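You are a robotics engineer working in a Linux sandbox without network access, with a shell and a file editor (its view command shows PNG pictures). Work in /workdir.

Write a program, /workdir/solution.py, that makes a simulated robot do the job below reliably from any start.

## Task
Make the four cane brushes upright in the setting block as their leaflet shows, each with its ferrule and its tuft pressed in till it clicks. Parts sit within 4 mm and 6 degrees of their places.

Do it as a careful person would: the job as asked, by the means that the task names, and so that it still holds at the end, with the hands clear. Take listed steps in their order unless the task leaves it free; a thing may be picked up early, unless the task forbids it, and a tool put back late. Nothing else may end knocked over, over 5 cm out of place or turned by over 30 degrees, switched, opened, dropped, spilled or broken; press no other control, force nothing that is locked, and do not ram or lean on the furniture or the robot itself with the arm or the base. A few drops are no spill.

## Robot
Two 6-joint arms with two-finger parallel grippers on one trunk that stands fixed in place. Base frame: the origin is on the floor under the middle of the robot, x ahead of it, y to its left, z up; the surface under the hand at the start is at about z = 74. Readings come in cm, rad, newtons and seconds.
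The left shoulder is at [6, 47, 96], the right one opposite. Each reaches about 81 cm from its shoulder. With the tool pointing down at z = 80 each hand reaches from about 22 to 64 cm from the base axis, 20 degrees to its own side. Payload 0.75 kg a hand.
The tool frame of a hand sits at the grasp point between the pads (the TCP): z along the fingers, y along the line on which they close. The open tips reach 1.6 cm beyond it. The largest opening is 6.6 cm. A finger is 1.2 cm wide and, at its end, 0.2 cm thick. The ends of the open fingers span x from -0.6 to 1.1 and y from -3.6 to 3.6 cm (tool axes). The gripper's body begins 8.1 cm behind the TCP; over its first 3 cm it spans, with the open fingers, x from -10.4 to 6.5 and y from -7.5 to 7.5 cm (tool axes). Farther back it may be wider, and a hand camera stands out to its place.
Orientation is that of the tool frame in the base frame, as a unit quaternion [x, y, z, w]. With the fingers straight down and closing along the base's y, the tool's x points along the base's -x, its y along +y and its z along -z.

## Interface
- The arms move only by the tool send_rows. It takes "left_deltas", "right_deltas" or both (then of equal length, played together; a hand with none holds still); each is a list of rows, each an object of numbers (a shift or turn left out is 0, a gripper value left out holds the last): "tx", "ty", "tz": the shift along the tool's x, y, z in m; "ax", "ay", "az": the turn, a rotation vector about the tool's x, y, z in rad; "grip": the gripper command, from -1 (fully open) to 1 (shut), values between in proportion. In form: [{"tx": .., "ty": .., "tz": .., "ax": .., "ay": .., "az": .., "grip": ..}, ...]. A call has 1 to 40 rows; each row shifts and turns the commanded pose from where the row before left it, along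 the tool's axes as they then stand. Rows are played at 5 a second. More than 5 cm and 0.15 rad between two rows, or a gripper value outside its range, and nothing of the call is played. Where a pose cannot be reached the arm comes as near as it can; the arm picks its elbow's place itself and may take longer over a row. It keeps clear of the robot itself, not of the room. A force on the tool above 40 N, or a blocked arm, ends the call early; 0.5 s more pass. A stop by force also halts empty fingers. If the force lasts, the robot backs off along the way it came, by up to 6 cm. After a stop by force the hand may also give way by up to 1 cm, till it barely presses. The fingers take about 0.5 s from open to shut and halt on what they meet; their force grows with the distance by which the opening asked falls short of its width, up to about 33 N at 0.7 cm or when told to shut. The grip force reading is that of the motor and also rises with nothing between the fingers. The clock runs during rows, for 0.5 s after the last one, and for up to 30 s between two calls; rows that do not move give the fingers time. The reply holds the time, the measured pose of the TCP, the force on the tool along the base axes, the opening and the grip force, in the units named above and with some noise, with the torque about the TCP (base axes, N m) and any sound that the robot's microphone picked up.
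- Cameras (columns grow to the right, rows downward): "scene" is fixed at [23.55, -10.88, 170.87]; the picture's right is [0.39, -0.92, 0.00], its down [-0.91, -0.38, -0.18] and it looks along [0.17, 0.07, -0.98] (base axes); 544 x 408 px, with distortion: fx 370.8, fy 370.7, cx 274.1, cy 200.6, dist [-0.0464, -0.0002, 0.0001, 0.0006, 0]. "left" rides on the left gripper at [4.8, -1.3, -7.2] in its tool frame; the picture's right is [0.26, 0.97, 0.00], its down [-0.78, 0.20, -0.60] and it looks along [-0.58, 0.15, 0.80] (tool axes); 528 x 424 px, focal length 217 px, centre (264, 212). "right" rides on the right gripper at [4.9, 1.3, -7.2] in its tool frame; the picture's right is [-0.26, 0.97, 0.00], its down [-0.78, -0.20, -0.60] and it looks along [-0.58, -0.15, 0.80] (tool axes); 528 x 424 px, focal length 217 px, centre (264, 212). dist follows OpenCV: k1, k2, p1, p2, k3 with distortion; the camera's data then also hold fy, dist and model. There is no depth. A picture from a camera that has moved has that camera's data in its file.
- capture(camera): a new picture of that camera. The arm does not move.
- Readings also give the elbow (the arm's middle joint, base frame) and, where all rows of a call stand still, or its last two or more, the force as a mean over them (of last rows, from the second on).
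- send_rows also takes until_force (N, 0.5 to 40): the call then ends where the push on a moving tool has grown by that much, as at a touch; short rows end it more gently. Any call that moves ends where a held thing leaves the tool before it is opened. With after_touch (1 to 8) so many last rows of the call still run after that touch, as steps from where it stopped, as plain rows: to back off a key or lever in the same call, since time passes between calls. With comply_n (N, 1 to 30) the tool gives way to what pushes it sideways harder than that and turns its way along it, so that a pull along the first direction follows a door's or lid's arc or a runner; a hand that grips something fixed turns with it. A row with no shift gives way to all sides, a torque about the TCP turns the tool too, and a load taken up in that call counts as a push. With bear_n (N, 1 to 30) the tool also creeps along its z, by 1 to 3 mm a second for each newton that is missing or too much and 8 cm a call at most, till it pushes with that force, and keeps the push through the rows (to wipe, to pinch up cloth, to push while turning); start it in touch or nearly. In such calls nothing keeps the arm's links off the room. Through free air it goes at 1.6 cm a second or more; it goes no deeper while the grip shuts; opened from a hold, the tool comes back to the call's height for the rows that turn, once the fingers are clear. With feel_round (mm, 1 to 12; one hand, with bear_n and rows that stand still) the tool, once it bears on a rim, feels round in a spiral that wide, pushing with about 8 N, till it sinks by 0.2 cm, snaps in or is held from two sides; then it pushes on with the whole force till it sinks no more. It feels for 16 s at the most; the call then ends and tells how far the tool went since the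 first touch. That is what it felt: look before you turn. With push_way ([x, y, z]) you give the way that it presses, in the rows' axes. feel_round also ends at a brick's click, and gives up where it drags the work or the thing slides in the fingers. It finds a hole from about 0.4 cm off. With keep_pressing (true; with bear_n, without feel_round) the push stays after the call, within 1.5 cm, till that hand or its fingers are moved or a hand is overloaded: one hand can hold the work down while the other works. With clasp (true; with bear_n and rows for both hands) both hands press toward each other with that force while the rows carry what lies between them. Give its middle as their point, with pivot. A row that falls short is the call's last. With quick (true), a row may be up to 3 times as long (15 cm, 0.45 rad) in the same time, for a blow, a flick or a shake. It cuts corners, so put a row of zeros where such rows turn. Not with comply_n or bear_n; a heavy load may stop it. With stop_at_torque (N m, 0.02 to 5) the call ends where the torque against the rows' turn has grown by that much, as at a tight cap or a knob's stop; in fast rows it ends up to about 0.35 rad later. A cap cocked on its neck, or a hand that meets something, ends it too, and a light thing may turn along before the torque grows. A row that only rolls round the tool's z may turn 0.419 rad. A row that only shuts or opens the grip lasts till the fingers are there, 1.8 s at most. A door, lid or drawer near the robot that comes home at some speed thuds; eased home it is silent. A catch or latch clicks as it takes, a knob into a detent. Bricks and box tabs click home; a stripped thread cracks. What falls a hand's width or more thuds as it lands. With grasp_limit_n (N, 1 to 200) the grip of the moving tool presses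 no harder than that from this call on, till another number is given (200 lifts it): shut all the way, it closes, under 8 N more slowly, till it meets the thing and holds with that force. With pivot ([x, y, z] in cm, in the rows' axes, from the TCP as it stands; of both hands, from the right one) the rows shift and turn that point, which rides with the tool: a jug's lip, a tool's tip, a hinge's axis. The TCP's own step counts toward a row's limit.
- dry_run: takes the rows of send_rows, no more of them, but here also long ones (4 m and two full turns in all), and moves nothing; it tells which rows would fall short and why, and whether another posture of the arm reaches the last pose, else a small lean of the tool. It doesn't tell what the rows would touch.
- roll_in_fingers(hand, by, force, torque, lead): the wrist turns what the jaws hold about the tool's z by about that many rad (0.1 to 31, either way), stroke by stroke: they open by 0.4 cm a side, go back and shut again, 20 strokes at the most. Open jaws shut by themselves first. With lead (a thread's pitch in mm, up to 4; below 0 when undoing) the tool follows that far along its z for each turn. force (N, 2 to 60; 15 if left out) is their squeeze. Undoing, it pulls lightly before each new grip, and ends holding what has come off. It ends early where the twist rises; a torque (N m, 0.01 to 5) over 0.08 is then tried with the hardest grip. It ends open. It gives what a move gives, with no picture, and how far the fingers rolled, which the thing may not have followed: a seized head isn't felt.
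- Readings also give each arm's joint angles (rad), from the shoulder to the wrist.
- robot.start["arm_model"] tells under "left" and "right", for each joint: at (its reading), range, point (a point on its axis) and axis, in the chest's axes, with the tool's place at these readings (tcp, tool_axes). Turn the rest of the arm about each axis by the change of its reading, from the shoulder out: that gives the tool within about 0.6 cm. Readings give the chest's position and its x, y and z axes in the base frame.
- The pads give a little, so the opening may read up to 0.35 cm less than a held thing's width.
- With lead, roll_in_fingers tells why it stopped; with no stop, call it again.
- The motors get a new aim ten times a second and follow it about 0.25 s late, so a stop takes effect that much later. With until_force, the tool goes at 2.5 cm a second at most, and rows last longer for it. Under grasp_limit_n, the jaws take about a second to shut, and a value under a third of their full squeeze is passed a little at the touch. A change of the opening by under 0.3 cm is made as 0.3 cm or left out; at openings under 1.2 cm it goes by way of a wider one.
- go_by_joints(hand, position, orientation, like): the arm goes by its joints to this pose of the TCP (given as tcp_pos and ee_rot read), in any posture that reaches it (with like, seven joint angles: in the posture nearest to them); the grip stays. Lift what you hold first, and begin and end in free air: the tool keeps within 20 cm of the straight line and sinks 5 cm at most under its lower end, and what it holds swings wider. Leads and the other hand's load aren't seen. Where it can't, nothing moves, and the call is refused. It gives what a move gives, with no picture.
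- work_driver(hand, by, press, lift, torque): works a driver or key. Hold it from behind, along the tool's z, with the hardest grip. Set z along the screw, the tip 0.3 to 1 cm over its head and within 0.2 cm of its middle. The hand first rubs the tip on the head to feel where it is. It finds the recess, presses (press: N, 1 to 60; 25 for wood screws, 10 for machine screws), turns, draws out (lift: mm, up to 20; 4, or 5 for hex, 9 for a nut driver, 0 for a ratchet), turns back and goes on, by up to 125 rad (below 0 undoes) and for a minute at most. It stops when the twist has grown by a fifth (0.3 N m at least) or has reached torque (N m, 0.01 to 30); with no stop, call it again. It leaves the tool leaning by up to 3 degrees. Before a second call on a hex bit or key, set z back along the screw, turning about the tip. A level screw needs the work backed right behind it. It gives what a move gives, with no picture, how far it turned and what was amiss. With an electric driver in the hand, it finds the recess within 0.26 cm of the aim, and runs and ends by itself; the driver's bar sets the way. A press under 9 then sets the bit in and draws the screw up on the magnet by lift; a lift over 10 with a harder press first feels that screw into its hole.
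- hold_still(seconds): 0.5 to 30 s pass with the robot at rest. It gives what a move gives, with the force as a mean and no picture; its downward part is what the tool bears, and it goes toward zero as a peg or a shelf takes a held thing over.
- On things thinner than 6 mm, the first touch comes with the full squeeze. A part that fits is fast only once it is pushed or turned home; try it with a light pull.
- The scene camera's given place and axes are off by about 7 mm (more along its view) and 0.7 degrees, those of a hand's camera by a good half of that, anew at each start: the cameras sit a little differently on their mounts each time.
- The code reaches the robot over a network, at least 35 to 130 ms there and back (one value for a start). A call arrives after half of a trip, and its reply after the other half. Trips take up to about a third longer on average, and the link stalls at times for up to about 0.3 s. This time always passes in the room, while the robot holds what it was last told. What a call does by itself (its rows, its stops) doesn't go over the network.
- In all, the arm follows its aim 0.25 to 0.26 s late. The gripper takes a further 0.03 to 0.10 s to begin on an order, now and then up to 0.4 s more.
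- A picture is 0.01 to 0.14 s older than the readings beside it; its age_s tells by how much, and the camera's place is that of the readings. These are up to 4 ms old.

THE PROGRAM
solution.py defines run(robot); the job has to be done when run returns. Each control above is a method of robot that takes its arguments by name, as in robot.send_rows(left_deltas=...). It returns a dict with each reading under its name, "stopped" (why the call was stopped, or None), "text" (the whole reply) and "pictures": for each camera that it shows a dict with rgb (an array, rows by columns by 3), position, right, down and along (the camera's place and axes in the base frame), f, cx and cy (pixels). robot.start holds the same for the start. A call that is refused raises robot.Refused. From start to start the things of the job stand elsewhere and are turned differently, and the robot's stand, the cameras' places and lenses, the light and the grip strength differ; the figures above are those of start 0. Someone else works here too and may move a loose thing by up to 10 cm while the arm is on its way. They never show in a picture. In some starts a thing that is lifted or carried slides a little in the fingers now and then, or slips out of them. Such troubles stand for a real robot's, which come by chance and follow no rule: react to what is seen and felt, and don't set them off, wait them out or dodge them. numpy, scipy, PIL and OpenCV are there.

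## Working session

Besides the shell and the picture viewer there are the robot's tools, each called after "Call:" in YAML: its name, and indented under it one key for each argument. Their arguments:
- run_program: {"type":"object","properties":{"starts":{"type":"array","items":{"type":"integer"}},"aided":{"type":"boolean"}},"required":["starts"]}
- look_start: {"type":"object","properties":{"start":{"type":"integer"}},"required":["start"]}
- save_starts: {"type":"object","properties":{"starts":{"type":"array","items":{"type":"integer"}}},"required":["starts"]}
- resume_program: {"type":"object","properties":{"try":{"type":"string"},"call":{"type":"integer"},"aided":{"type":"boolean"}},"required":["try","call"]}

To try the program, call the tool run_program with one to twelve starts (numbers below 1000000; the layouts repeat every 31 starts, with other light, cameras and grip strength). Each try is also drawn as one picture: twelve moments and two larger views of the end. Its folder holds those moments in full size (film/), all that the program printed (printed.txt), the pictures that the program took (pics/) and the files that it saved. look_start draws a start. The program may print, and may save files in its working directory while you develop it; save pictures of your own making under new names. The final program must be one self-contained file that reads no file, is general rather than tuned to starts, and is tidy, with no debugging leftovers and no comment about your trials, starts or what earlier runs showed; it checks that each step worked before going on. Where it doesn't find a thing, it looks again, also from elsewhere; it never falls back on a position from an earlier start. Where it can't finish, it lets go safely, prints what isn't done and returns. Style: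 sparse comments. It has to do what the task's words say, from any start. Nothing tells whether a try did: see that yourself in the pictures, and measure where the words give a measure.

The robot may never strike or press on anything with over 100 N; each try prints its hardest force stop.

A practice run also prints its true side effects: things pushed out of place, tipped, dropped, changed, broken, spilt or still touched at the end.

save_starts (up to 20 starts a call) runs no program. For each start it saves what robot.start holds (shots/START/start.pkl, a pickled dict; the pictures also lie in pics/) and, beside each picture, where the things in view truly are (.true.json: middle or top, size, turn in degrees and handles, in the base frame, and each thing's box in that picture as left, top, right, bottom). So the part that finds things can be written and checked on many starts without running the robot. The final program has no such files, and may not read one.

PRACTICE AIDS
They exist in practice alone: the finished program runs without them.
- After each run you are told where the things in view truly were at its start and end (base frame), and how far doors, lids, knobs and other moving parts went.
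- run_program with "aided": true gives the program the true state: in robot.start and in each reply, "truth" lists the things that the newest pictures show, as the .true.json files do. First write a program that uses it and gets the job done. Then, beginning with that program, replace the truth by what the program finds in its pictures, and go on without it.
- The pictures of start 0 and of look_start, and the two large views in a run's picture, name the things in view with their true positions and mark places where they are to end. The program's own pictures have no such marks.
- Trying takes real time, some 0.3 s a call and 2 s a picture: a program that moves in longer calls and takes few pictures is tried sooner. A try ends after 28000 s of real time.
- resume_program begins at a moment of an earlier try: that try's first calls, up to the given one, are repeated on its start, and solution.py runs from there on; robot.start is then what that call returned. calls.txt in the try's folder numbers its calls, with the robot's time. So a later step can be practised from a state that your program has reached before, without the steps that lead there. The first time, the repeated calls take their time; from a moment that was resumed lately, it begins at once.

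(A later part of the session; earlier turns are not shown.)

```bash
cd /workdir; cat src/b_vision.py
```

```text
# ---------------------------------------------------------------- outlines

def line(a, b, n):
    a, b = np.asarray(a, float), np.asarray(b, float)
    return a + ((np.arange(n) + 0.5) / n)[:, None] * (b - a), np.tile(unit(b - a), (n, 1))


def loop(corners, counts):
    return [line(corners[i], corners[(i + 1) % 4], counts[i % 2]) for i in range(4)]


def joined(pieces):
    return np.vstack([p for p, _ in pieces]), np.vstack([t for _, t in pieces])


def level_box(x0, x1, y0, y1, z, counts):
    return loop([(x0, y1, z), (x0, y0, z), (x1, y0, z), (x1, y1, z)], counts)


def block_outline(*eyes):
    pieces = level_box(-3.2, 3.2, -13, 13, 0, (40, 12))
    t = np.arange(16) * np.pi / 8
    spokes = np.c_[np.cos(t), np.sin(t), 0 * t]
    for y in HOLES:
        pieces.append((spokes * 0.865 + [0, y, 0], np.cross(UP, spokes)))
        pieces += level_box(-2.81, -1.59, y - 1.21, y + 1.21, 0.03, (6, 4))
    pieces += loop([(-3.23, 5.5, -0.62), (-3.23, -5.5, -0.62), (-3.23, -5.5, -2.17), (-3.23, 5.5, -2.17)], (14, 3))
    pieces.append(line((-3.2, 13, -2.78), (-3.2, -13, -2.78), 16))
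    return joined(pieces)


FINGER_EDGE = np.array([(-1.96, 0.523, -3.77), (-0.07, 0.011, 1.56), (0.92, 0.059, 1.68), (1.49, 1.406, -1.27)])


def finger_corners(gap):
    return [(FINGER_EDGE + [0, gap / 2, 0]) * [1, side, 1] for side in (1, -1)]


def finger_outline(gap):
    return joined([line(c[i], c[i + 1], n) for c in finger_corners(gap) for i, n in enumerate((30, 5, 24))])


def hand_points(gap):
    """Points all over the fingers, the gripper's body and the wrist, in the tool's frame."""
    def slab(xs, ys, z, step):
        grid = [np.linspace(a, b, int(abs(b - a) / step) + 2) for a, b in (xs, ys)]
        return np.array([(x, y, z) for x in grid[0] for y in grid[1]])
    finger = np.vstack([slab((-0.07 - 0.355 * d, 0.92 + 0.2 * d), (gap / 2 + 0.09 * d, gap / 2 + 0.2 + 0.42 * d), 1.65 - d, 1)
                        for d in (0, 0.7, 1.5, 2.5, 3.5, 5, 6.5, 8, 9.7)])
    body = [slab((-10.4, 6.5), (-7.5, 7.5), z, 1.5) for z in (-8.1, -11.1)]
    wrist = [slab((-5, 6.5), (-5, 5), z, 2) for z in (-14, -17, -20, -23)]
    return np.vstack([finger, finger * [1, -1, 1], *body, *wrist])


def turned(sides, steps, ends):
    """The outline of a round part as a function of the eye's place in the part's frame.

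    sides: (s0, r0, s1, r1, points); steps: (s, r, points), circles round the part;
    ends: (s, outward, r, bore, rounding, points). The eye called judge decides which arcs show.
    """
    def outline(eye, judge):
        d = max(np.hypot(eye[0], eye[1]), 1e-3)
        e = np.array([eye[0], eye[1], 0]) / d
        f = np.array([-e[1], e[0], 0])

        def arc(s, r, n, far=False, swell=0.0):
            t = ((np.arange(n)[:, None] + 0.5) / n * 2 - 1) * 1.3 + np.pi * far
            spokes, tangents = e * np.cos(t) + f * np.sin(t), f * np.cos(t) - e * np.sin(t)
            points = UP * s + r * spokes
            across = unit(np.cross(tangents, points - eye))
            return points + swell * across, tangents

        pieces = [arc(*step) for step in steps]
        for s0, r0, s1, r1, n in sides:
            w = np.arccos(np.clip((r0 + (r1 - r0) / (s1 - s0) * (eye[2] - s0)) / d, -1, 1))
            for u in (e * np.cos(w) + f * np.sin(w), e * np.cos(w) - f * np.sin(w)):
                pieces.append(line(UP * s0 + u * r0, UP * s1 + u * r1, n))
        for s, outward, r, bore, rounding, n in ends:
            s -= outward * rounding
            slope = outward * (judge[2] - s) / max(np.hypot(judge[0], judge[1]), 1e-3)
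            if slope <= 0:
                pieces.append(arc(s, r - rounding, n, swell=-outward * rounding))
            else:
                pieces.append(arc(s, r - rounding, n, far=True, swell=outward * rounding))
            if bore and slope > 0.3:
                pieces.append(arc(s, bore + rounding, n, swell=-outward * rounding))
        return joined(pieces)
    return outline


CANE_OUTLINE = turned(
    [(0.3, 0.82, 2.7, 0.82, 14), (3.0, 0.95, 7.6, 0.95, 10), (7.95, 0.82, 8.35, 0.82, 2), (8.75, 0.7, 10.0, 0.7, 10)],
    [(2.82, 0.9, 6), (7.82, 0.88, 6)], [(0, -1, 0.82, 0, 0.2, 10), (10.2, 1, 0.7, 0.4, 0.1, 8)])
FERRULE_OUTLINE = turned(
    [(0.15, 0.95, 1.65, 0.95, 10)], [], [(0, -1, 0.95, 0.72, 0.09, 12), (1.8, 1, 0.95, 0.72, 0.09, 12)])
TUFT_OUTLINE = turned(
    [(0.2, 0.38, 1.3, 0.38, 8), (1.5, 0.7, 3.0, 0.7, 10), (3.4, 0.64, 7.0, 1.2, 10)],
    [(1.42, 0.66, 8)], [(0, -1, 0.38, 0, 0.1, 5)])


# ---------------------------------------------------------------- pictures

def camera_pose(picture):
    axes = np.array([picture["right"], picture["down"], picture["along"]], float).T
    return pose(Rotation.from_matrix(axes).as_matrix(), picture["position"])


def sample(image, uv):
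    uv = np.asarray(uv, np.float32)
    flat = uv.reshape(-1, 2)
    rows = np.pad(flat, ((0, -len(flat) % 512), (0, 0))).reshape(-1, 512, 2)
    out = cv2.remap(image, rows, None, cv2.INTER_LINEAR)
    return out.reshape(-1, *image.shape[2:])[:len(flat)].reshape(uv.shape[:-1] + image.shape[2:])


class View:
    """A picture with the pose T of its camera in the room."""

    def __init__(self, picture, T=None):
        self.T = camera_pose(picture) if T is None else T
        self.f = np.array([picture["f"], picture.get("fy", picture["f"])], np.float32)
        self.centre = np.array([picture["cx"], picture["cy"]], np.float32)
        self.k1 = float(picture["dist"][0]) if "dist" in picture else 0.0
        self.image = cv2.GaussianBlur(np.asarray(picture["rgb"], np.float32), (0, 0), 0.6)
        self.free = np.pad(np.ones(np.subtract(self.image.shape[:2], 8), np.float32), 4)
        self.fields = {}

    def pixels(self, points):
        """Points in the camera's frame to pixels."""
        xy = points[..., :2] / np.maximum(points[..., 2:], 0.5)
        if self.k1:
            xy = xy * (1 + self.k1 * np.minimum((xy * xy).sum(-1, keepdims=True), 2))
        return self.centre + self.f * xy

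    def project(self, points):
        return self.pixels(carry(inv(self.T), points))

    def hide_fingers(self, mount, gap):
        for corners in finger_corners(gap):
            uv = self.pixels(carry(inv(mount), corners))
            far = [uv[2] + 600 * unit(uv[3] - uv[2]), uv[1] + 600 * unit(uv[0] - uv[1])]
            cv2.fillPoly(self.free, [np.int32(np.round([uv[1], uv[2], *far]))], 0)
        self.free = cv2.erode(self.free, np.ones((3, 3), np.uint8))

    def hide(self, points):
        cv2.fillConvexPoly(self.free, cv2.convexHull(np.int32(np.round(self.project(points)))), 0)
        self.fields = {}

    def shows(self, uv):
        return sample(self.free, uv) > 0.99

    def field(self, blur):
        """Edge directions as doubled angles, with their contrast levelled."""
        if not self.fields:
            g = np.log(self.image + 12)
            gx, gy = cv2.Sobel(g, -1, 1, 0) / 8, cv2.Sobel(g, -1, 0, 1) / 8
            a, b, c = (gx * gx).sum(2), (gy * gy).sum(2), (gx * gy).sum(2)
            level = a + b + 0.002 + 0.5 * cv2.GaussianBlur(a + b, (0, 0), 2.5)
            clear = cv2.erode(self.free, np.ones((3, 3), np.uint8))
            self.fields[0] = np.dstack([a - b, 2 * c]) * (clear / level)[..., None]
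        if blur not in self.fields:
            self.fields[blur] = cv2.GaussianBlur(self.fields[0], (0, 0), blur) * np.float32(np.hypot(1, blur / 1.2))
        return self.fields[blur]

    def match(self, points, tangents, blur):
        uv = self.pixels(points)
        d = self.pixels(points + 0.02 * tangents) - uv
        F = sample(self.field(blur), uv)
        dx, dy = d[..., 0], d[..., 1]
        agree = (F[..., 0] * (dy * dy - dx * dx) - 2 * F[..., 1] * dx * dy) / (dx * dx + dy * dy + 1e-12)
        return np.clip(agree, -0.3, 0.9).mean(-1)

    def edges(self, uv, normals, reach):
        """How far the nearest strong edge lies along each normal, and the trust in it."""
        t = np.arange(-reach - 1, reach + 1.01, 0.5)
        profile = sample(self.image, uv[:, None] + normals[:, None] * t[:, None])
        g = np.linalg.norm(profile[:, 2:] - profile[:, :-2], axis=2)
        t = t[1:-1]
        peak = np.zeros_like(g)
        peak[:, 1:-1] = (g[:, 1:-1] >= g[:, :-2]) & (g[:, 1:-1] > g[:, 2:])
        i = np.clip((g * peak * np.exp(-0.5 * (t / reach) ** 2)).argmax(1), 1, len(t) - 2)
        k = np.arange(len(i))
        a, b, c = g[k, i - 1], g[k, i], g[k, i + 1]
        offset = t[i] + 0.25 * np.clip((a - c) / np.minimum(a - 2 * b + c, -1e-6), -1, 1)
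        seen = self.shows(uv + normals * offset[:, None])
        return offset, seen * peak[k, i] * np.clip((b - 2.5) / 6, 0, 1)


def anneal(score, size, count=2400, coarse=6.0):
    """Random search, coarse to fine, for the best of parameters that are known to within 1."""
    rng = np.random.default_rng(0)
    X = rng.normal(size=(count, size))
    X[0] = 0
    for blur, step in ((1, 0.3), (1, 0.2), (0.5, 0.12), (0.5, 0.08), (0.25, 0.04), (0.25, 0.02), (0.25, 0)):
        value = score(X, max(1.0, blur * coarse)) - 0.002 * (X * X).sum(1)
        best = X[np.argsort(-value)[:30]]
        X = np.vstack([best, best[rng.integers(30, size=count // 3)] + step * rng.normal(size=(count // 3, size))])
    return best[0]


class Fit:
    """The pose of an outline in one or more views, near a guess.

    spread holds the guess's uncertainty as turns (rad) and shifts along the axes of the frame about.
    Gives T, count (the points that lie on edges), support (their share of those in sight) and information.
    """

    def __init__(self, views, outline, guess, spread, about=None, search=None, reaches=(5, 3, 2, 2)):
        about = guess if about is None else about
        spread = np.asarray(spread, float)
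        local = inv(about) @ guess

        def moved(x):
            return about @ pose(rot(x[:3] * spread[:3]), x[3:] * spread[3:]) @ local

        def trace(view, x):
            T, eye = moved(x), view.T[:3, 3]
            points, tangents = outline(carry(inv(T), eye), carry(inv(guess), eye))
            T = inv(view.T) @ T
            return carry(T, points), tangents @ T[:3, :3].T

        x = np.zeros(6)
        if search:
            traces = []
            for view in views:
                back = inv(about) @ view.T
                points, tangents = (a[::1 + len(a) // 160] for a in trace(view, x))
                traces.append((view, inv(back), carry(back, points), tangents @ back[:3, :3].T))

            def score(X, blur):
                turns, total = Rotation.from_rotvec(X[:, :3] * spread[:3]).as_matrix(), 0
                for view, T, points, tangents in traces:
                    Q = (T[:3, :3] @ turns).transpose(0, 2, 1)
                    at = points @ Q + carry(T, X[:, 3:] * spread[3:])[:, None]
                    total += view.match(at.astype(np.float32), (tangents @ Q).astype(np.float32), blur)
                return total
            x = anneal(score, 6, coarse=search)
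        for reach in reaches:
            rows, self.traces = [], []
            for view in views:
                points, tangents = trace(view, x)
                uv = view.pixels(points)
                normals = unit(view.pixels(points + 1e-3 * tangents) - uv)[:, ::-1] * [1, -1]
                J = [((view.pixels(trace(view, x + d)[0]) - uv) * normals).sum(1) / 1e-3 for d in 1e-3 * np.eye(6)]
                rows.append(np.c_[np.array(J).T, np.array(view.edges(uv, normals, reach)).T, view.shows(uv)])
                self.traces.append(uv)
            rows = np.vstack(rows)
            J, (offset, trust, in_sight) = rows[:, :6], rows[:, 6:].T
            step = np.zeros(6)
            for _ in range(8):
                weight = trust / (1 + ((offset - J @ step) / (0.35 * reach)) ** 2) ** 2
                H = J.T @ (J * weight[:, None])
                step = np.linalg.solve(4 * H + np.eye(6), 4 * J.T @ (weight * offset) - x)
            x = x + step
        self.T, self.x, self.weight = moved(x), x, weight
        self.count = float(weight.sum())
        self.support = self.count / max(in_sight.sum(), 1)
        self.information = H / np.outer(spread, spread)
```

```bash
cd /workdir; cat src/c_arm.py; cat dev/dbg.py; cat dev/lib.py
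```

```text
# ---------------------------------------------------------------- arms

JOINTS = [0, 1, 3, 4, 5, 6]
ROW_KEYS = ("tx", "ty", "tz", "ax", "ay", "az")
WIDEST = 6.6
STIFFNESS = np.array([105, 195, 255, 45, 45, 15.0]) * 100
# Joint offsets, sag of three joints, turn and shift of the tool, shift of the arm's foot.
ERROR_SPREAD = np.array([0.02, 0.012, 0.012, 0.04, 0.04, 0.04, 0.006, 0.008, 0.008,
                         0.006, 0.006, 0.006, 0.1, 0.1, 0.1, 1.2, 1.2, 0.15])


class Arm:
    """One arm, commanded in joint space, with a fitted model of where its fingers truly are."""

    def __init__(self, robot, side):
        self.robot, self.side = robot, side
        start = robot.start
        model = start["arm_model"][side]
        chest = np.array(start["chest position"], float)
        self.zero = np.array(model["at"])[JOINTS]
        self.pivots = np.array(model["point"])[JOINTS] + chest
        self.axes = unit(np.array(model["axis"])[JOINTS])
        self.limits = np.array(model["range"])[JOINTS]
        self.tool = pose(Rotation.from_matrix(np.array(model["tool_axes"]).T).as_matrix(), model["tcp"] + chest)
        shoulder, elbow, wrist = self.pivots[[1, 2, 4]]
        self.links = norm(elbow - shoulder), norm(wrist - elbow), norm(self.tool[:3, 3] - wrist)
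        self.stretched = self.zero[2] - np.arccos(unit(elbow - shoulder) @ unit(wrist - elbow))
        T, J = self.chain(np.zeros(6))
        self.senses = np.sign([J[5, 0], *(J[3:, 3:] * T[:3, [2, 1, 2]]).sum(0)])
        self.errors = np.zeros(len(ERROR_SPREAD))
        self.sightings = []
        self.read(start)
        self.command = self.q.copy()
        self.grip = 1 - 2 * min(self.gap / WIDEST, 1)
        self.given_mount = inv(self.chain(self.q)[0]) @ camera_pose(start["pictures"][side])
        self.mount = self.given_mount
        self.part = self.held = None

    def chain(self, q):
        """The tool's pose by the readings, and its Jacobian (shifts, then turns)."""
        R, t, pivots, axes = np.eye(3), np.zeros(3), np.empty((6, 3)), np.empty((6, 3))
        for i in range(6):
            pivots[i], axes[i] = R @ self.pivots[i] + t, R @ self.axes[i]
            R = R @ rot(self.axes[i] * (q[i] - self.zero[i]))
            t = pivots[i] - R @ self.pivots[i]
        T = pose(R, t) @ self.tool
        return T, np.vstack([np.cross(axes, T[:3, 3] - pivots).T, axes.T])

    def true(self, q, errors=None):
        e = self.errors if errors is None else errors
        bent = q + e[:6]
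        bent[[1, 2, 4]] += e[6:9] * self.chain(q)[1][2, [1, 2, 4]] / [50, 40, 20]
        T, J = self.chain(bent)
        return shifted(T @ pose(rot(e[9:12]), e[12:15]), e[15:18]), J

    @property
    def T(self):
        return self.true(self.q)[0]

    def radial(self, point):
        return bearing(np.asarray(point, float) - self.pivots[0])

    def unchain(self, T, near):
        """The inverse of chain with the elbow up and the wrist as it is in near, or None."""
        upper, fore, hand = self.links
        v = carry(T, [0, 0, -hand]) - self.pivots[1]
        d = norm(v)
        if not 12 < d < upper + fore:
            return None
        bend = np.arccos((d * d - upper ** 2 - fore ** 2) / (2 * upper * fore))
        slope = np.arccos(v[2] / d) - np.arctan2(fore * np.sin(bend), upper + fore * np.cos(bend))
        arm = [self.senses[0] * np.arctan2(v[1], v[0]), slope - self.stretched, bend + self.stretched]
        R = self.chain(np.r_[arm, 0, 0, 0])[0][:3, :3].T @ T[:3, :3]
        options = []
        for side in (1, -1):
            roll = np.arctan2(side * R[1, 2], side * R[0, 2])
            tip = side * np.arccos(np.clip(R[2, 2], -1, 1))
            rest = (rot(UP * roll) @ rot([0, tip, 0])).T @ R
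            options.append(np.r_[arm, self.senses[1:] * [roll, tip, np.arctan2(rest[1, 0], rest[0, 0])]])
        return min(options, key=lambda q: norm(q - near))

    def posture(self, T, near=np.array([0, 0, 0, 0, 1.0, 0])):
        """Joint readings that put the fingers at T, or None."""
        plain = shifted(T @ inv(pose(rot(self.errors[9:12]), self.errors[12:15])), -self.errors[15:18])
        bent = self.unchain(plain, near)
        if bent is None:
            return None
        q = bent - self.errors[:6]
        q[[1, 2, 4]] -= self.errors[6:9] * self.chain(q)[1][2, [1, 2, 4]] / [50, 40, 20]
        inside = (q > self.limits[:, 0] + 0.03).all() and (q < self.limits[:, 1] - 0.03).all()
        return q if inside and q[2] > self.stretched + 0.15 else None

    def refine(self, T, weights):
        at, J = self.chain(self.q)
        miss = np.r_[T[:3, 3] - at[:3, 3], rotvec(T @ inv(at))]
        W = np.repeat(weights, 3) ** -2.0
        self.q = self.q + np.linalg.solve(J.T @ (J * W[:, None]) + np.eye(6) / 0.001 ** 2, J.T @ (W * miss))

    def read(self, reply):
        self.reply = reply
        self.q = np.array(reply[self.side + "_joint angles"], float)[JOINTS]
        self.gap = reply[self.side + "_finger_gap"]
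        R = Rotation.from_quat(reply[self.side + "_ee_rot"]).as_matrix()
        self.refine(pose(R, reply[self.side + "_tcp_pos"]), (0.005, 0.001))

    def look(self):
        picture = self.robot.capture(camera=self.side)["pictures"][self.side]
        self.refine(camera_pose(picture) @ inv(self.given_mount), (0.005, 0.0003))
        view = View(picture, self.T @ self.mount)
        view.hide_fingers(self.mount, self.gap)
        return view

    def calibrate_mount(self):
        """Finds how the camera sits, from the fingers in its picture."""
        picture = self.robot.capture(camera=self.side)["pictures"][self.side]
        edges = finger_outline(self.gap)
        fit = Fit([View(picture, self.given_mount)], lambda *eyes: edges, np.eye(4),
                  [0.003] * 3 + [0.45, 0.3, 0.45], about=self.given_mount, search=8)
        if fit.support > 0.6:
            self.mount = inv(fit.T) @ self.given_mount
        return fit.support > 0.6

    def learn(self, seen, landmark, information):
        """Refits the error model to one more sighting of a landmark; seen is its pose in the camera."""
        noise = np.linalg.inv(information + 1e-6 * np.eye(6)) + np.diag([0.0012] * 3 + [0.015] * 3) ** 2
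        self.sightings = self.sightings[:5] + self.sightings[5:][-14:] + [
            (self.q.copy(), seen, landmark, np.linalg.cholesky(np.linalg.inv(noise)).T)]

        def misses(x):
            out = []
            for q, seen, landmark, scale in self.sightings:
                D = inv(landmark) @ self.true(q, x * ERROR_SPREAD)[0] @ self.mount @ seen
                out.append(scale @ np.r_[cv2.Rodrigues(D[:3, :3])[0].ravel(), D[:3, 3]])
            return np.array(out)
        x = self.errors / ERROR_SPREAD
        miss = misses(x)
        J = np.stack([(misses(x + d) - miss) / 1e-3 for d in 1e-3 * np.eye(len(x))], -1)
        step, weight = np.zeros(len(x)), np.ones(len(miss))
        for _ in range(4):
            H = np.einsum("k,kia,kib->ab", weight, J, J) + np.eye(len(x))
            step = -np.linalg.solve(H, np.einsum("k,kia,ki->a", weight, J, miss) + x)
            weight = 1 / (1 + ((miss + J @ step) ** 2).sum(1) / 20)
        self.errors = (x + step) * ERROR_SPREAD

    # ---- motion

    def anchor(self, T):
        """Goes to T by the robot's own planner, after which the commanded pose is known."""
        q = self.posture(T)
        T = self.chain(q)[0]
        self.read(self.robot.go_by_joints(
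            hand=self.side, position=T[:3, 3].tolist(), like=np.insert(q, 2, 0).tolist(),
            orientation=Rotation.from_matrix(T[:3, :3]).as_quat().tolist()))
        self.command = q

    def play(self, commands, speed=1.0, rest=0, **options):
        """Takes the joints' command through these values; gives the robot's words."""
        rows, last = [], self.command
        at = self.chain(last)[0]
        for command in commands:
            J = self.chain((last + command) / 2)[1] @ (command - last)
            parts = max(norm(J[:3]) / 3, norm(J[3:]) / 0.11, np.abs(command - last).max() / 0.12) / speed
            for share in np.linspace(0, 1, int(parts) + 2)[1:]:
                to = self.chain(last + (command - last) * share)[0]
                step = inv(at) @ to
                rows.append(dict(zip(ROW_KEYS, np.r_[step[:3, 3] / 100, rotvec(step)].tolist()), grip=self.grip))
                at = to
            last = command
        rows += [{"grip": self.grip}] * rest
        self.command, heard = np.array(last), ""
        for i in range(0, len(rows), 40):
            reply = self.robot.send_rows(**{self.side + "_deltas": rows[i:i + 40]}, **options)
            self.read(reply)
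            heard += reply["text"]
            if reply["stopped"]:
                self.command = self.q.copy()
                raise Trouble(f"the {self.side} arm {reply['stopped']}")
        if np.abs(self.command - self.q)[3:].max() > 0.5:
            same = self.unchain(at, self.q)
            self.command = self.q.copy() if same is None else same
        return heard

    def lead(self, way, q):
        """How far the command has to lead each joint for it to move that way against its friction."""
        load = abs(self.chain(q)[1][2, 1]) / 65
        low = np.array([-4.5, -38 * load, -18, -3, -10, -5]) / 1000
        high = np.array([4.5, -10 * load, 5, 3, 1, 5]) / 1000
        return (low + high) / 2 + (high - low) / 2 * np.clip(way / 0.002, -1, 1)

    def follow(self, path, speed=1.0, rest=0):
        """Passes through these joint readings in free air."""
        commands, last = [], self.q
        for q in path:
            commands.append(q + self.lead(q - last, q))
            last = q
        self.play(commands, speed, rest)

    def line(self, start, T, step=2.5):
        """Joint readings on the straight way from the readings start to the pose T, or None."""
        at, path = self.true(start)[0], [start]
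        turn, shift = rotvec(inv(at) @ T), T[:3, 3] - at[:3, 3]
        for share in np.linspace(0, 1, int(max(norm(shift), 25 * norm(turn)) / step) + 2)[1:]:
            q = self.posture(pose(at[:3, :3] @ rot(turn * share), at[:3, 3] + shift * share), path[-1])
            if q is None or np.abs(q - path[-1]).max() > 0.7:
                return None
            path.append(q)
        return path[1:]

    def straight(self, T, speed=1.0, rest=0):
        path = self.line(self.q, T)
        if path is None:
            raise Trouble(f"out of the {self.side} arm's reach")
        self.follow(path, speed, rest)

    def glide(self, shift, speed=0.14, rest=1):
        """Shifts the command without turning it."""
        at, path = self.chain(self.command)[0], [self.command]
        for share in np.linspace(0, 1, int(norm(shift) / 1.6) + 2)[1:]:
            path.append(self.unchain(shifted(at, shift * share), path[-1]))
            if path[-1] is None:
                raise Trouble(f"out of the {self.side} arm's reach")
        return self.play(path[1:], speed, rest)

    def bearing_down(self, point):
        """What the joints' command needs on top for each newton with which a point of the tool is to push down."""
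        at, J = self.true(self.q)
        return -(J[2] + np.cross(J[3:].T, at[:3, :3] @ point)[:, 2]) / STIFFNESS

    def jaws(self, gap):
        self.grip = float(np.clip(1 - 2 * gap / WIDEST, -1, 1))
        self.play([], rest=3)


import pickle, time, os
np.set_printoptions(precision=2,suppress=True,linewidth=200)
_F=open('dbg.txt','w')
DBG={'n':0,'truth':None,'t':0,'fits':[],'calls':0,'moves':[]}
def dbg(*a): print('%6.1f #%d'%(DBG['t'],DBG['calls']),*a,file=_F,flush=True)
def truth(name): return [t for t in (DBG['truth'] or []) if name in t['name']]
def tr(name): return [(t['name'][:8],t['centre'],t['yaw'],t['tilt']) for t in truth(name)]
class EndOfLog(BaseException): pass
class Tap:
    def __init__(s,r,replay=None):
        s._r=r; s.Refused=r.Refused; s.log=[]; s.old=[]
        if replay:
            s.dir='/workdir/runs/'+replay[0]; D=pickle.load(open(s.dir+'/dbg.pkl','rb')); s.old=D['log'][:replay[1]]; s.start=D['start']
        else: s.start=r.start
        DBG['truth']=s.start.get('truth')
    def __getattr__(s,n):
        def g(**k):
            i=DBG['calls']
            if i<len(s.old):
                assert s.old[i][0]==n,('replay differs',i,n,s.old[i][0])
                r=dict(s.old[i][2])
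                if 'refused' in r:
                    DBG['calls']+=1; s.log.append(s.old[i]); raise s.Refused(r['refused'])
                if n=='capture': r['pictures']={k['camera']:dict(r['pic'],rgb=cv2.imread(s.dir+'/v%04d.png'%(i+1))[...,::-1].copy())}
            else:
                try: r=getattr(s._r,n)(**k)
                except s.Refused as e:
                    DBG['calls']+=1; s.log.append((n,k,{'refused':str(e)})); dbg('REFUSED',n,e); raise
            DBG['calls']+=1
            if r.get('truth') is not None: DBG['truth']=r['truth']
            DBG['t']=r.get('time_s',DBG['t'])
            extra=[l for l in r['text'].split('\n') if not l.startswith(('time_s','left_','right_','chest','left joints','right joints','taken'))]
            if extra: dbg('TEXT',n,extra)
            keep={a:b for a,b in r.items() if a!='pictures'}
            if n=='capture':
                DBG['pic']=p=r['pictures'][k['camera']]; keep['pic']={a:b for a,b in p.items() if a!='rgb'}
                cv2.imwrite('v%04d.png'%DBG['calls'],np.asarray(p['rgb'])[...,::-1])
                VIEWS[DBG['calls']]=dict(side=k['camera'],truth=DBG['truth'],pic=keep['pic'])
            s.log.append((n,k,keep))
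            return r
        return g
_Fit=Fit
class Fit(_Fit):
    def __init__(s,view,outline,guess,spread,*a,**k):
        _Fit.__init__(s,view,outline,guess,spread,*a,**k)
        DBG['fits'].append(dict(id=view.id,uv=s.uv,w=s.weight,T=s.T,VT=view.T.copy(),guess=guess,sup=s.support,x=s.x,err=s.error))
_vi=View.__init__
def _v(self,*a,**k):
    _vi(self,*a,**k); self.id=DBG['calls']
View.__init__=_v
_look=Arm.look
VIEWS={}
def look(self,*a,**k):
    v=_look(self,*a,**k)
    VIEWS[v.id].update(T=v.T.copy(),mount=self.mount,gap=self.gap,q=self.q.copy())
    return v
Arm.look=look
_play=Arm.play
def play(self,commands,*a,**k):
    q0,c0=self.q.copy(),self.command.copy()
    try: return _play(self,commands,*a,**k)
    finally: DBG['moves'].append(dict(n=DBG['calls'],side=self.side,q0=q0,c0=c0,cs=np.array(commands),q=self.q.copy(),c=self.command.copy(),T=self.T))
Arm.play=play
_run=run
def run(robot):
    tap=Tap(robot,globals().get('REPLAY'))
    try: _run(tap)
    finally: pickle.dump(dict(views=VIEWS,fits=DBG['fits'],log=tap.log,start=tap.start,moves=DBG['moves']),open('dbg.pkl','wb'))
import pickle,numpy as np,glob,json
exec(open('/workdir/src/a_geom.py').read()+open('/workdir/src/b_vision.py').read()+open('/workdir/src/c_arm.py').read())
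np.set_printoptions(precision=2,suppress=True,linewidth=220)
class Rb:
    def __init__(s,n=1): s.start=pickle.load(open('/workdir/shots/%d/start.pkl'%n,'rb'))
```

```bash
cd /workdir; cat dev/exp1.py; cat dev/exp2.py; cat dev/show.py; cat dev/offline.py; cat dev/mont.py; ls shots/1 shots/1/pics; cat shots/1/pics/*scene*.true.json | head -c 2500
```

```text
PINCH=np.array([0.35,0,0.7])
def truth_pose(t,length):
    c=np.array(t['centre'],float)
    a=heading(t['yaw']+90) if t['tilt']>45 else UP
    return upright(c-a*length/2,a)
BLOCK=block_outline()
def sight(arm,B,view=None,wide=False):
    view=view or arm.look()
    if wide:
        f=Fit(view,BLOCK,B,[.05]*3+[1.0]*3,about=view.T,search=6,reaches=(6,4,3,2,2)); g=f.T
    else:
        g=Fit(view,BLOCK,B,[.012]*3+[.25]*3,about=view.T,search=3).T
    f=Fit(view,BLOCK,g,[.05]*3+[1.0]*3,reaches=(2,2))
    d=inv(B)@f.T
    dbg('block',arm.side,'sup %.2f n %d'%(f.support,f.count),np.degrees(rotvec(d)),d[:3,3])
    if f.support>0.5 and f.count>40:
        arm.learn(inv(view.T)@f.T,B,f.information); view.T=arm.T@arm.mount
    return view
def setup(robot):
    L=Arm(robot,'left'); R=Arm(robot,'right')
    L.anchor(pose(pointing(0,0),[35,35,100])); R.anchor(pose(pointing(0,0),[35,-35,100]))
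    robot.capture(camera='scene'); T0=list(DBG['truth'])
    B=pose(None,[60.7,-8.5,BLOCK_TOP])
    for a in (L,R): dbg(a.calibrate_mount(),(inv(a.given_mount)@a.mount)[:3,3])
    for k,(p,dy,th) in enumerate([((52,-14,93),0,30),((58,-12,88),0,40),((42,-8,97),-30,15),((52,-26,96),45,15)]):
        R.swing(pose(pointing(R.radial(p)+dy,th),p)); R.play([],rest=2); sight(R,B,wide=k==0)
    R.swing(pose(pointing(30,30),[35,-30,100]))
    for k,(p,dy,th) in enumerate([((52,0,91),0,35),((46,14,86),-30,0)]):
        L.swing(pose(pointing(L.radial(p)+dy,th),p)); L.play([],rest=2); sight(L,B,wide=k==0)
    return L,R,B,T0
def fmt(T): return '%s ax %s'%(T[:3,3],np.degrees(np.arcsin(T[:3,2])))
def cane(L,R,B,T0,i,col,th):
    C=truth_pose([t for t in T0 if col in t['name'] and 'cane' in t['name']][0],10.2)
    L.jaws(3.6)
    def grasp(C):
        a=C[:3,2]
        for l in (0,8,16,24):
            Rt=rot(a*np.radians(l))@pointing(bearing(a),0)
            G=placing(Rt,PINCH+[0,0,.25],carry(C,[0,0,3.7]))
            q=L.posture(shifted(G,UP*9))
            if q is not None and q[2]>0.55: dbg('lean',l); return G
    G=grasp(C); L.swing(shifted(G,UP*8)); L.straight(shifted(G,UP*5),within=0.3)
    v=L.look(); f=Fit(v,CANE_OUTLINE,C,[.01,.01,.04,.8,.8,.15],about=pose(None,carry(C,[0,0,5])),search=5); dbg('cane',f.support,f.x,f.error); C=f.T
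    G=grasp(C); dbg(L.straight(shifted(G,UP*1.8),within=.1)); 
    v=L.look(); f=Fit(v,CANE_OUTLINE,C,[.01,.01,.02,.3,.3,.15],about=pose(None,carry(C,[0,0,5])),search=3); dbg('cane',f.support,f.x,f.error); C=f.T
    G=grasp(C); dbg(L.straight(G,speed=.5,within=.15),(inv(G)@L.T)[:3,3]); L.jaws(0); dbg('gap',L.gap,L.reply['left_gripper_force'])
    held=inv(L.T)@C
    L.straight(shifted(G,UP*10)); v=L.look(); dbg(tr(col))
    f=Fit(v,CANE_OUTLINE,L.T@held,[.02,.08,.03,.3,.1,.3],about=L.T@pose(None,PINCH),search=3); dbg('inhand',f.support,f.x,f.error); held=inv(L.T)@f.T
    H=np.array([44,2,91.]); yaw=L.radial(H)
    L.swing(pose(pointing(yaw,30),H+[-3,4,3]))
    q=L.q.copy(); q[4]=-.6; q[3]=q[5]=0
    L.swing(pose(pointing(yaw,90),H),seed=q,within=.3); dbg('L',L.q,L.command-L.q); v=L.look()
    C=L.T@held
    def grasp2(C):
        Rt=turn_onto(UP,C[:3,2])@pointing(R.radial(H),th); return placing(Rt,PINCH,carry(C,[0,0,7.0]))
    G=grasp2(C); R.jaws(5); back=-heading(R.radial(H))
    R.swing(shifted(G,back*8)); R.straight(shifted(G,back*3.5),within=.3)
    v=R.look(); f=Fit(v,CANE_OUTLINE,C,[.04,.04,.01,.6,.6,.6],about=pose(None,carry(C,[0,0,5])),search=5); dbg('cane',f.support,f.x,f.error,tr(col),carry(f.T,[0,0,5.1])); C=f.T
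    G=grasp2(C); dbg(R.straight(G,speed=.5,within=.1))
    v=R.look(); f=Fit(v,CANE_OUTLINE,C,[.03,.03,.01,.3,.3,.3],about=pose(None,carry(C,[0,0,5])),search=3); dbg('cane',f.support,f.x,f.error); C=f.T
    held=inv(R.T)@C
    R.jaws(0); dbg('gap',R.gap); L.jaws(4.0); L.straight(L.T@pose(None,[0,0,-7]))
    v=R.look(); f=Fit(v,CANE_OUTLINE,R.T@held,[.03,.08,.03,.3,.1,.3],about=R.T@pose(None,PINCH),search=3); dbg('inhand',f.support,f.x,f.error,tr(col),carry(f.T,[0,0,5.1]),lean(f.T)); held=inv(R.T)@f.T
    q=L.q.copy(); q[4]=.7; L.swing(pose(pointing(L.radial([40,20]+[0]),20),[40,20,96]),seed=q)
    hole=carry(B,[0,HOLES[i],0]); yaw=R.radial(hole)
    def over(h):
        Rt=pointing(yaw,th); Rt=turn_onto(Rt@held[:3,2],UP)@Rt; return placing(Rt,held[:3,3],hole+UP*h)
    R.swing(over(10)); R.straight(over(2),within=.2); v=sight(R,B)
    f=Fit(v,CANE_OUTLINE,R.T@held,[.02,.04,.02,.15,.1,.15],about=R.T@pose(None,PINCH),search=2); dbg('inhand',f.support,f.x,f.error,tr(col),carry(f.T,[0,0,5.1]),lean(f.T)); held=inv(R.T)@f.T
    dbg(R.straight(over(.5),speed=.5,within=.03,point=held[:3,3],height=.15,angle=.012),fmt(R.T@held),hole); v=sight(R,B)
    f=Fit(v,CANE_OUTLINE,R.T@held,[.02,.04,.02,.15,.1,.15],about=R.T@pose(None,PINCH)); dbg('inhand',f.support,f.x,f.error,tr(col),carry(f.T,[0,0,5.1]),lean(f.T)); held=inv(R.T)@f.T
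    dbg(R.settle(over(.4),within=.03,point=held[:3,3],height=.2,angle=.012),fmt(R.T@held))
    for h in (0,-.6,-1.2,-1.8,-2.4,-3,-3.6):
        q=R.solve(over(h)); R.play([q+R.lead(R.command-R.q,q-R.q,q)],rest=1); dbg(h,fmt(R.T@held),R.reply['right_ft_force'],((R.command-R.q)*1000).round(),tr(col))
    R.look(); R.play([R.q+np.mean(R.friction_band(R.q),0)]); R.jaws(3.5); R.look(); dbg(tr(col))
    R.straight(shifted(R.T,-heading(yaw)*3+UP*3)); R.straight(shifted(R.T,UP*6)); R.swing(pose(pointing(40,30),[40,-15,100]))
def run(robot):
    L,R,B,T0=setup(robot)
    cane(L,R,B,T0,0,'red',47)
REPLAY=('007_start1',92)
KP=np.array([200,215,280,50,50,10.])
TIP=np.array([0.42,0,1.1])
def glide(a,d,step=0.4,rest=1):
    C=a.chain(a.command)[0]; n=int(norm(d)/step)+1; v=C[:3,:3].T@d/100/n
    r=a.robot.send_rows(**{a.side+'_deltas':[dict(tx=v[0],ty=v[1],tz=v[2],grip=a.grip)]*n+[{'grip':a.grip}]*rest}); a.read(r)
    T=shifted(C,d); q=a.command.copy()
    for _ in range(5):
        at,J=a.chain(q); q+=np.linalg.solve(J,np.r_[T[:3,3]-at[:3,3],rotvec(T@inv(at))])
    a.command=q
def cone(a,G,point,hs,off=0.0):
    aim=carry(G,point); e=heading(a.radial(aim)); f=np.cross(UP,e); M=np.array([e,f,UP])
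    for h in hs:
        k=max(h-off,0); want=aim+UP*h+k*(0.12*e-0.15*f); d=M@(want-carry(a.T,point))
        d=np.array([min(d[0],0.03),max(d[1],-0.03),min(d[2],0)])
        glide(a,d@M); dbg('cone',h,'err',M@(carry(a.T,point)-aim),'rot',rotvec(a.T@inv(G))@M.T*1000)
def above(a,G,point,h):
    aim=carry(G,point); e=heading(a.radial(aim)); f=np.cross(UP,e); u=UP+0.12*e-0.15*f
    a.straight(shifted(G,u*(h+2)+.2*e-.3*f)); a.straight(shifted(G,u*h),speed=.25)
def push(a,point,forces,name):
    c0=a.command.copy(); T0=a.T; q0=a.q.copy(); p0=carry(T0,point); e=heading(a.radial(p0)); M=np.array([e,np.cross(UP,e),UP])
    for F in forces:
        at,J=a.true(a.q); J[:3]+=np.cross(J[3:].T,carry(at,point)-at[:3,3]).T
        dz=carry(at,point)[2]-p0[2]; q=a.solve(shifted(T0,UP*dz))
        a.play([c0+q-q0+J[2]*-F/100/KP],speed=.3,rest=2)
        dbg('push',F,'d',M@(carry(a.T,point)-p0),'rot',(rotvec(a.T@inv(T0))@M.T*1000).round(),'F',(M@a.reply['right_ft_force']).round(),'lag',((a.command-a.q)*1000).round(),a.gap,tr(name))
        if 'click' in a.reply['text']: break
    a.look()
    a.play([c0+a.q-q0],speed=.3,rest=1)
def near(name,p):
    return min(tr(name),key=lambda t:norm(np.array(t[1])-p))
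def ferrule(R,B,T0,i,th,p):
    hole=carry(B,[0,HOLES[i],0]); F=upright(np.array([p[0],p[1]-.5,TABLE])); yaw=R.radial(F[:3,3])+30
    R.jaws(4.2)
    def grasp(F): return placing(pointing(yaw,th),TIP,carry(F,[0,0,1.05]))
    G=grasp(F); R.swing(shifted(G,UP*9)); R.straight(shifted(G,UP*4)); R.play([],rest=2); v=sight(R,B)
    f=Fit(v,FERRULE_OUTLINE,F,[.002,.002,.001,.6,.6,.1],search=5); F=f.T; dbg('fer',f.support,F[:3,3],f.error)
    G=grasp(F); above(R,G,TIP,2.2); cone(R,G,TIP,[1.2]); v=sight(R,B)
    f=Fit(v,FERRULE_OUTLINE,F,[.002,.002,.001,.3,.3,.1],search=3); F=f.T; dbg('fer',f.support,F[:3,3],f.error)
    G=grasp(F); cone(R,G,TIP,[.5,.1]);  v=R.look()
    f=Fit(v,FERRULE_OUTLINE,F,[.002,.002,.001,.3,.3,.1],search=3); F=f.T; dbg('fer',f.support,F[:3,3],f.error)
    held=inv(R.T)@F; R.jaws(0); dbg('gap',R.gap); R.look()
    R.straight(shifted(R.T,UP*12)); v=R.look()
    f=Fit(v,FERRULE_OUTLINE,R.T@held,[.03,.06,.03,.2,.2,.2],about=R.T@pose(None,TIP),search=3); held=inv(R.T)@f.T; dbg('inhand',f.support,f.x,f.error,held[:3,3],lean(f.T))
    C=upright(hole-UP*2.2); yaw=R.radial(hole)
    def over(C):
        Rt=pointing(yaw,th); Rt=turn_onto(Rt@held[:3,2],UP)@Rt; return placing(Rt,held[:3,3],carry(C,[0,0,10.2]))
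    R.swing(shifted(over(C),UP*6)); above(R,over(C),held[:3,3],2.5)
    for hs in ([1.6],[.9,.5],[.3]):
        cone(R,over(C),held[:3,3],hs,.4); v=R.look()
        f=Fit(v,CANE_OUTLINE,C,[.02,.02,.001,.15,.15,.15],search=3); C=f.T; dbg('cane',f.support,fmt(C),carry(C,[0,0,10.2]),f.error,tr('red'))
        f=Fit(v,FERRULE_OUTLINE,R.T@held,[.02,.04,.02,.1,.1,.1],about=R.T@pose(None,TIP)); held=inv(R.T)@f.T; dbg('inhand',f.support,f.x,f.error,fmt(f.T),near('ferrule',hole))
    for k in range(7):
        glide(R,-UP*.4); dbg(fmt(R.T@held),R.reply['right_ft_force'],((R.command-R.q)*1000).round(),near('ferrule',hole),tr('red'))
        if k in (1,3): R.look()
    R.look()
    push(R,held[:3,3],[4,8,12,16,20,24,28,32],'red'); dbg(near('ferrule',hole))
    R.jaws(4); R.look()
    R.straight(shifted(R.T,-heading(yaw)*3+UP*2)); R.look(); dbg(near('ferrule',hole)); R.straight(shifted(R.T,UP*6)); R.swing(pose(pointing(40,30),[40,-15,100]))
def run(robot):
    L,R,B,T0=setup(robot)
    cane(L,R,B,T0,0,'red',47)
    ferrule(R,B,T0,0,47,(53.2,-8.9))
import sys,pickle,cv2,numpy as np,argparse
a=argparse.ArgumentParser(); a.add_argument('run'); a.add_argument('ids',nargs='*',type=int); a.add_argument('-s',type=float,default=1); a.add_argument('-c',type=int,default=3); a.add_argument('-k',default=None); a.add_argument('-n',action='store_true'); a.add_argument('-g',type=float,default=0.8)
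a=a.parse_args(); d='/workdir/runs/'+a.run; D=pickle.load(open(d+'/dbg.pkl','rb')); ims=[]
print(list(D['views'])) if not a.ids else None
for i in a.ids or list(D['views'])[:12]:
    im=cv2.imread(d+'/v%04d.png'%i); im=(255*(im/255.)**a.g).astype(np.uint8); s=a.s
    im=cv2.resize(im,None,fx=s,fy=s,interpolation=cv2.INTER_CUBIC if s>1 else cv2.INTER_AREA)
    for f in D['fits']:
        if f['id']==i and not a.n:
            for u,w in zip(f['uv'],f['w']):
                if np.abs(u).max()<2000: cv2.circle(im,tuple(((u+.5)*s-.5).round().astype(int)),1 if s>1.2 else 0,(0,255,0) if w>.4 else (0,0,255),-1)
    if D['views'].get(i,{}).get('side','scene')!='scene': im=im[::-1,::-1].copy()
    if a.k: k=[int(int(x)*s) for x in a.k.split(',')]; im=im[k[1]:k[3],k[0]:k[2]].copy()
    cv2.putText(im,str(i),(3,14),0,0.5,(0,255,255),1); ims.append(im)
h=max(i.shape[0] for i in ims); w=max(i.shape[1] for i in ims); c=min(a.c,len(ims)); M=np.zeros((-(-len(ims)//c)*h,c*w,3),np.uint8)
for k,im in enumerate(ims): M[k//c*h:k//c*h+im.shape[0],k%c*w:k%c*w+im.shape[1]]=im
cv2.imwrite('/workdir/v/m.png',M)
"""python3 dev/offline.py RUN [N] [file]: replays a run's replies through solution.py"""
import sys,os,time
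run=sys.argv[1]; n=int(sys.argv[2]) if len(sys.argv)>2 else 10**6
src=open(sys.argv[3] if len(sys.argv)>3 else '/workdir/solution.py').read()
os.makedirs('/workdir/runs/off',exist_ok=True); os.chdir('/workdir/runs/off')
G={'__name__':'sol'}; exec(compile(src,'solution.py','exec'),G); G['REPLAY']=(run,n)
class R:
    class Refused(Exception): pass
    def __getattr__(s,n): raise G['EndOfLog']()
t=time.time()
try: G['run'](R())
except G['EndOfLog']: print('end of log')
print('cpu',time.time()-t)
import cv2, numpy as np, sys, os
def mont(files,out,cols=3,scale=1.0,rot=False,crop=None):
    ims=[]
    for f in files:
        im=cv2.imread(f)
        if crop: im=im[crop[1]:crop[3],crop[0]:crop[2]]
        if rot and 'scene' not in f: im=im[::-1,::-1].copy()
        im=cv2.resize(im,None,fx=scale,fy=scale,interpolation=cv2.INTER_CUBIC if scale>1 else cv2.INTER_AREA)
        cv2.putText(im,os.path.basename(f)[:-4],(3,14),0,0.5,(0,255,255),1)
        ims.append(im)
    h=max(i.shape[0] for i in ims); w=max(i.shape[1] for i in ims)
    rows=(len(ims)+cols-1)//cols
    M=np.zeros((rows*h,cols*w,3),np.uint8)
    for k,im in enumerate(ims): M[k//cols*h:k//cols*h+im.shape[0],k%cols*w:k%cols*w+im.shape[1]]=im
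    cv2.imwrite(out,M)
if __name__=='__main__':
    import argparse
    a=argparse.ArgumentParser(); a.add_argument('files',nargs='+'); a.add_argument('-o',default='/workdir/v/m.png'); a.add_argument('-c',type=int,default=3); a.add_argument('-s',type=float,default=1); a.add_argument('-r',action='store_true'); a.add_argument('-k',default=None)
    a=a.parse_args(); mont(a.files,a.o,a.c,a.s,a.r,[int(x) for x in a.k.split(',')] if a.k else None)
shots/1:
pics
start.pkl

shots/1/pics:
000_left.json
000_left.png
000_left.true.json
000_right.json
000_right.png
000_right.true.json
000_scene.json
000_scene.png
000_scene.true.json
{"time_s": 0.0, "things": [{"name": "red-bound cane", "centre": [54.2, 15.3, 75.5], "size": [1.9, 1.9, 10.2], "yaw": 168.0, "tilt": 90, "foot_top_z": [74.3, 76.7], "box": [174, 284, 204, 337]}, {"name": "copper ferrule", "centre": [53.2, -8.9, 74.9], "size": [1.9, 1.9, 1.8], "yaw": -62.0, "tilt": 0, "foot_top_z": [74.0, 75.8], "box": [217, 192, 227, 203]}, {"name": "blue-bound cane", "centre": [45.3, 17.4, 75.5], "size": [1.9, 1.9, 10.2], "yaw": 168.0, "tilt": 90, "foot_top_z": [74.3, 76.7], "box": [218, 303, 247, 357]}, {"name": "copper ferrule", "centre": [44.2, -1.6, 74.9], "size": [1.9, 1.9, 1.8], "yaw": -86.0, "tilt": 0, "foot_top_z": [74.0, 75.8], "box": [252, 231, 262, 243]}, {"name": "black-bound cane", "centre": [58.7, 14.3, 75.5], "size": [1.9, 1.9, 10.2], "yaw": 168.0, "tilt": 90, "foot_top_z": [74.3, 76.7], "box": [152, 275, 183, 328]}, {"name": "copper ferrule", "centre": [43.7, -6.0, 74.9], "size": [1.9, 1.9, 1.8], "yaw": -92.0, "tilt": 0, "foot_top_z": [74.0, 75.8], "box": [258, 212, 267, 223]}, {"name": "white-bound cane", "centre": [49.7, 16.4, 75.5], "size": [1.9, 1.9, 10.2], "yaw": 168.0, "tilt": 90, "foot_top_z": [74.3, 76.7], "box":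 [195, 294, 225, 347]}, {"name": "copper ferrule", "centre": [53.5, -18.0, 74.9], "size": [1.9, 1.9, 1.8], "yaw": -64.0, "tilt": 0, "foot_top_z": [74.0, 75.8], "box": [224, 154, 233, 165]}, {"name": "flax tuft", "centre": [47.5, -28.2, 79.0], "size": [2.8, 2.8, 8.5], "yaw": -80.0, "tilt": 0, "foot_top_z": [74.8, 83.3], "box": [257, 97, 271, 124]}, {"name": "iris leaf tuft", "centre": [37.2, -30.1, 79.0], "size": [2.8, 2.8, 8.5], "yaw": -80.0, "tilt": 0, "foot_top_z": [74.8, 83.3], "box": [307, 97, 319, 123]}, {"name": "pine needle tuft", "centre": [52.6, -27.3, 79.0], "size": [2.8, 2.8, 8.5], "yaw": -80.0, "tilt": 0, "foot_top_z": [74.8, 83.3], "box": [232, 97, 246, 124]}, {"name": "coconut fibre tuft", "centre": [42.4, -29.1, 79.0], "size": [2.8, 2.8, 8.5], "yaw": -80.0, "tilt": 0, "foot_top_z": [74.8, 83.3], "box": [282, 97, 295, 124]}, {"name": "tuft holder", "centre": [44.9, -28.7, 75.1], "size": [4.4, 21.0, 2.2], "yaw": -80.0, "tilt": 0, "foot_top_z": [74.0, 76.2], "box": [228, 112, 324, 134]}, {"name": "black thumb nut", "centre": [45.2, -46.1, 74.8], "size": [2.4, 2.4, 1.6], "yaw": -90.0, "tilt": 0, "foot_top_z": [74.0, 75.6], "box": [282, 55, 292, 66]}, {"name": "cane rest", "centre": [51.8, 15.9, 74.6], "size": [10.0, 19.0, 1.2], "yaw": -103.0, "tilt": 0, "foot_top_z": [74.0, 75.2], "box": [145, 274
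```

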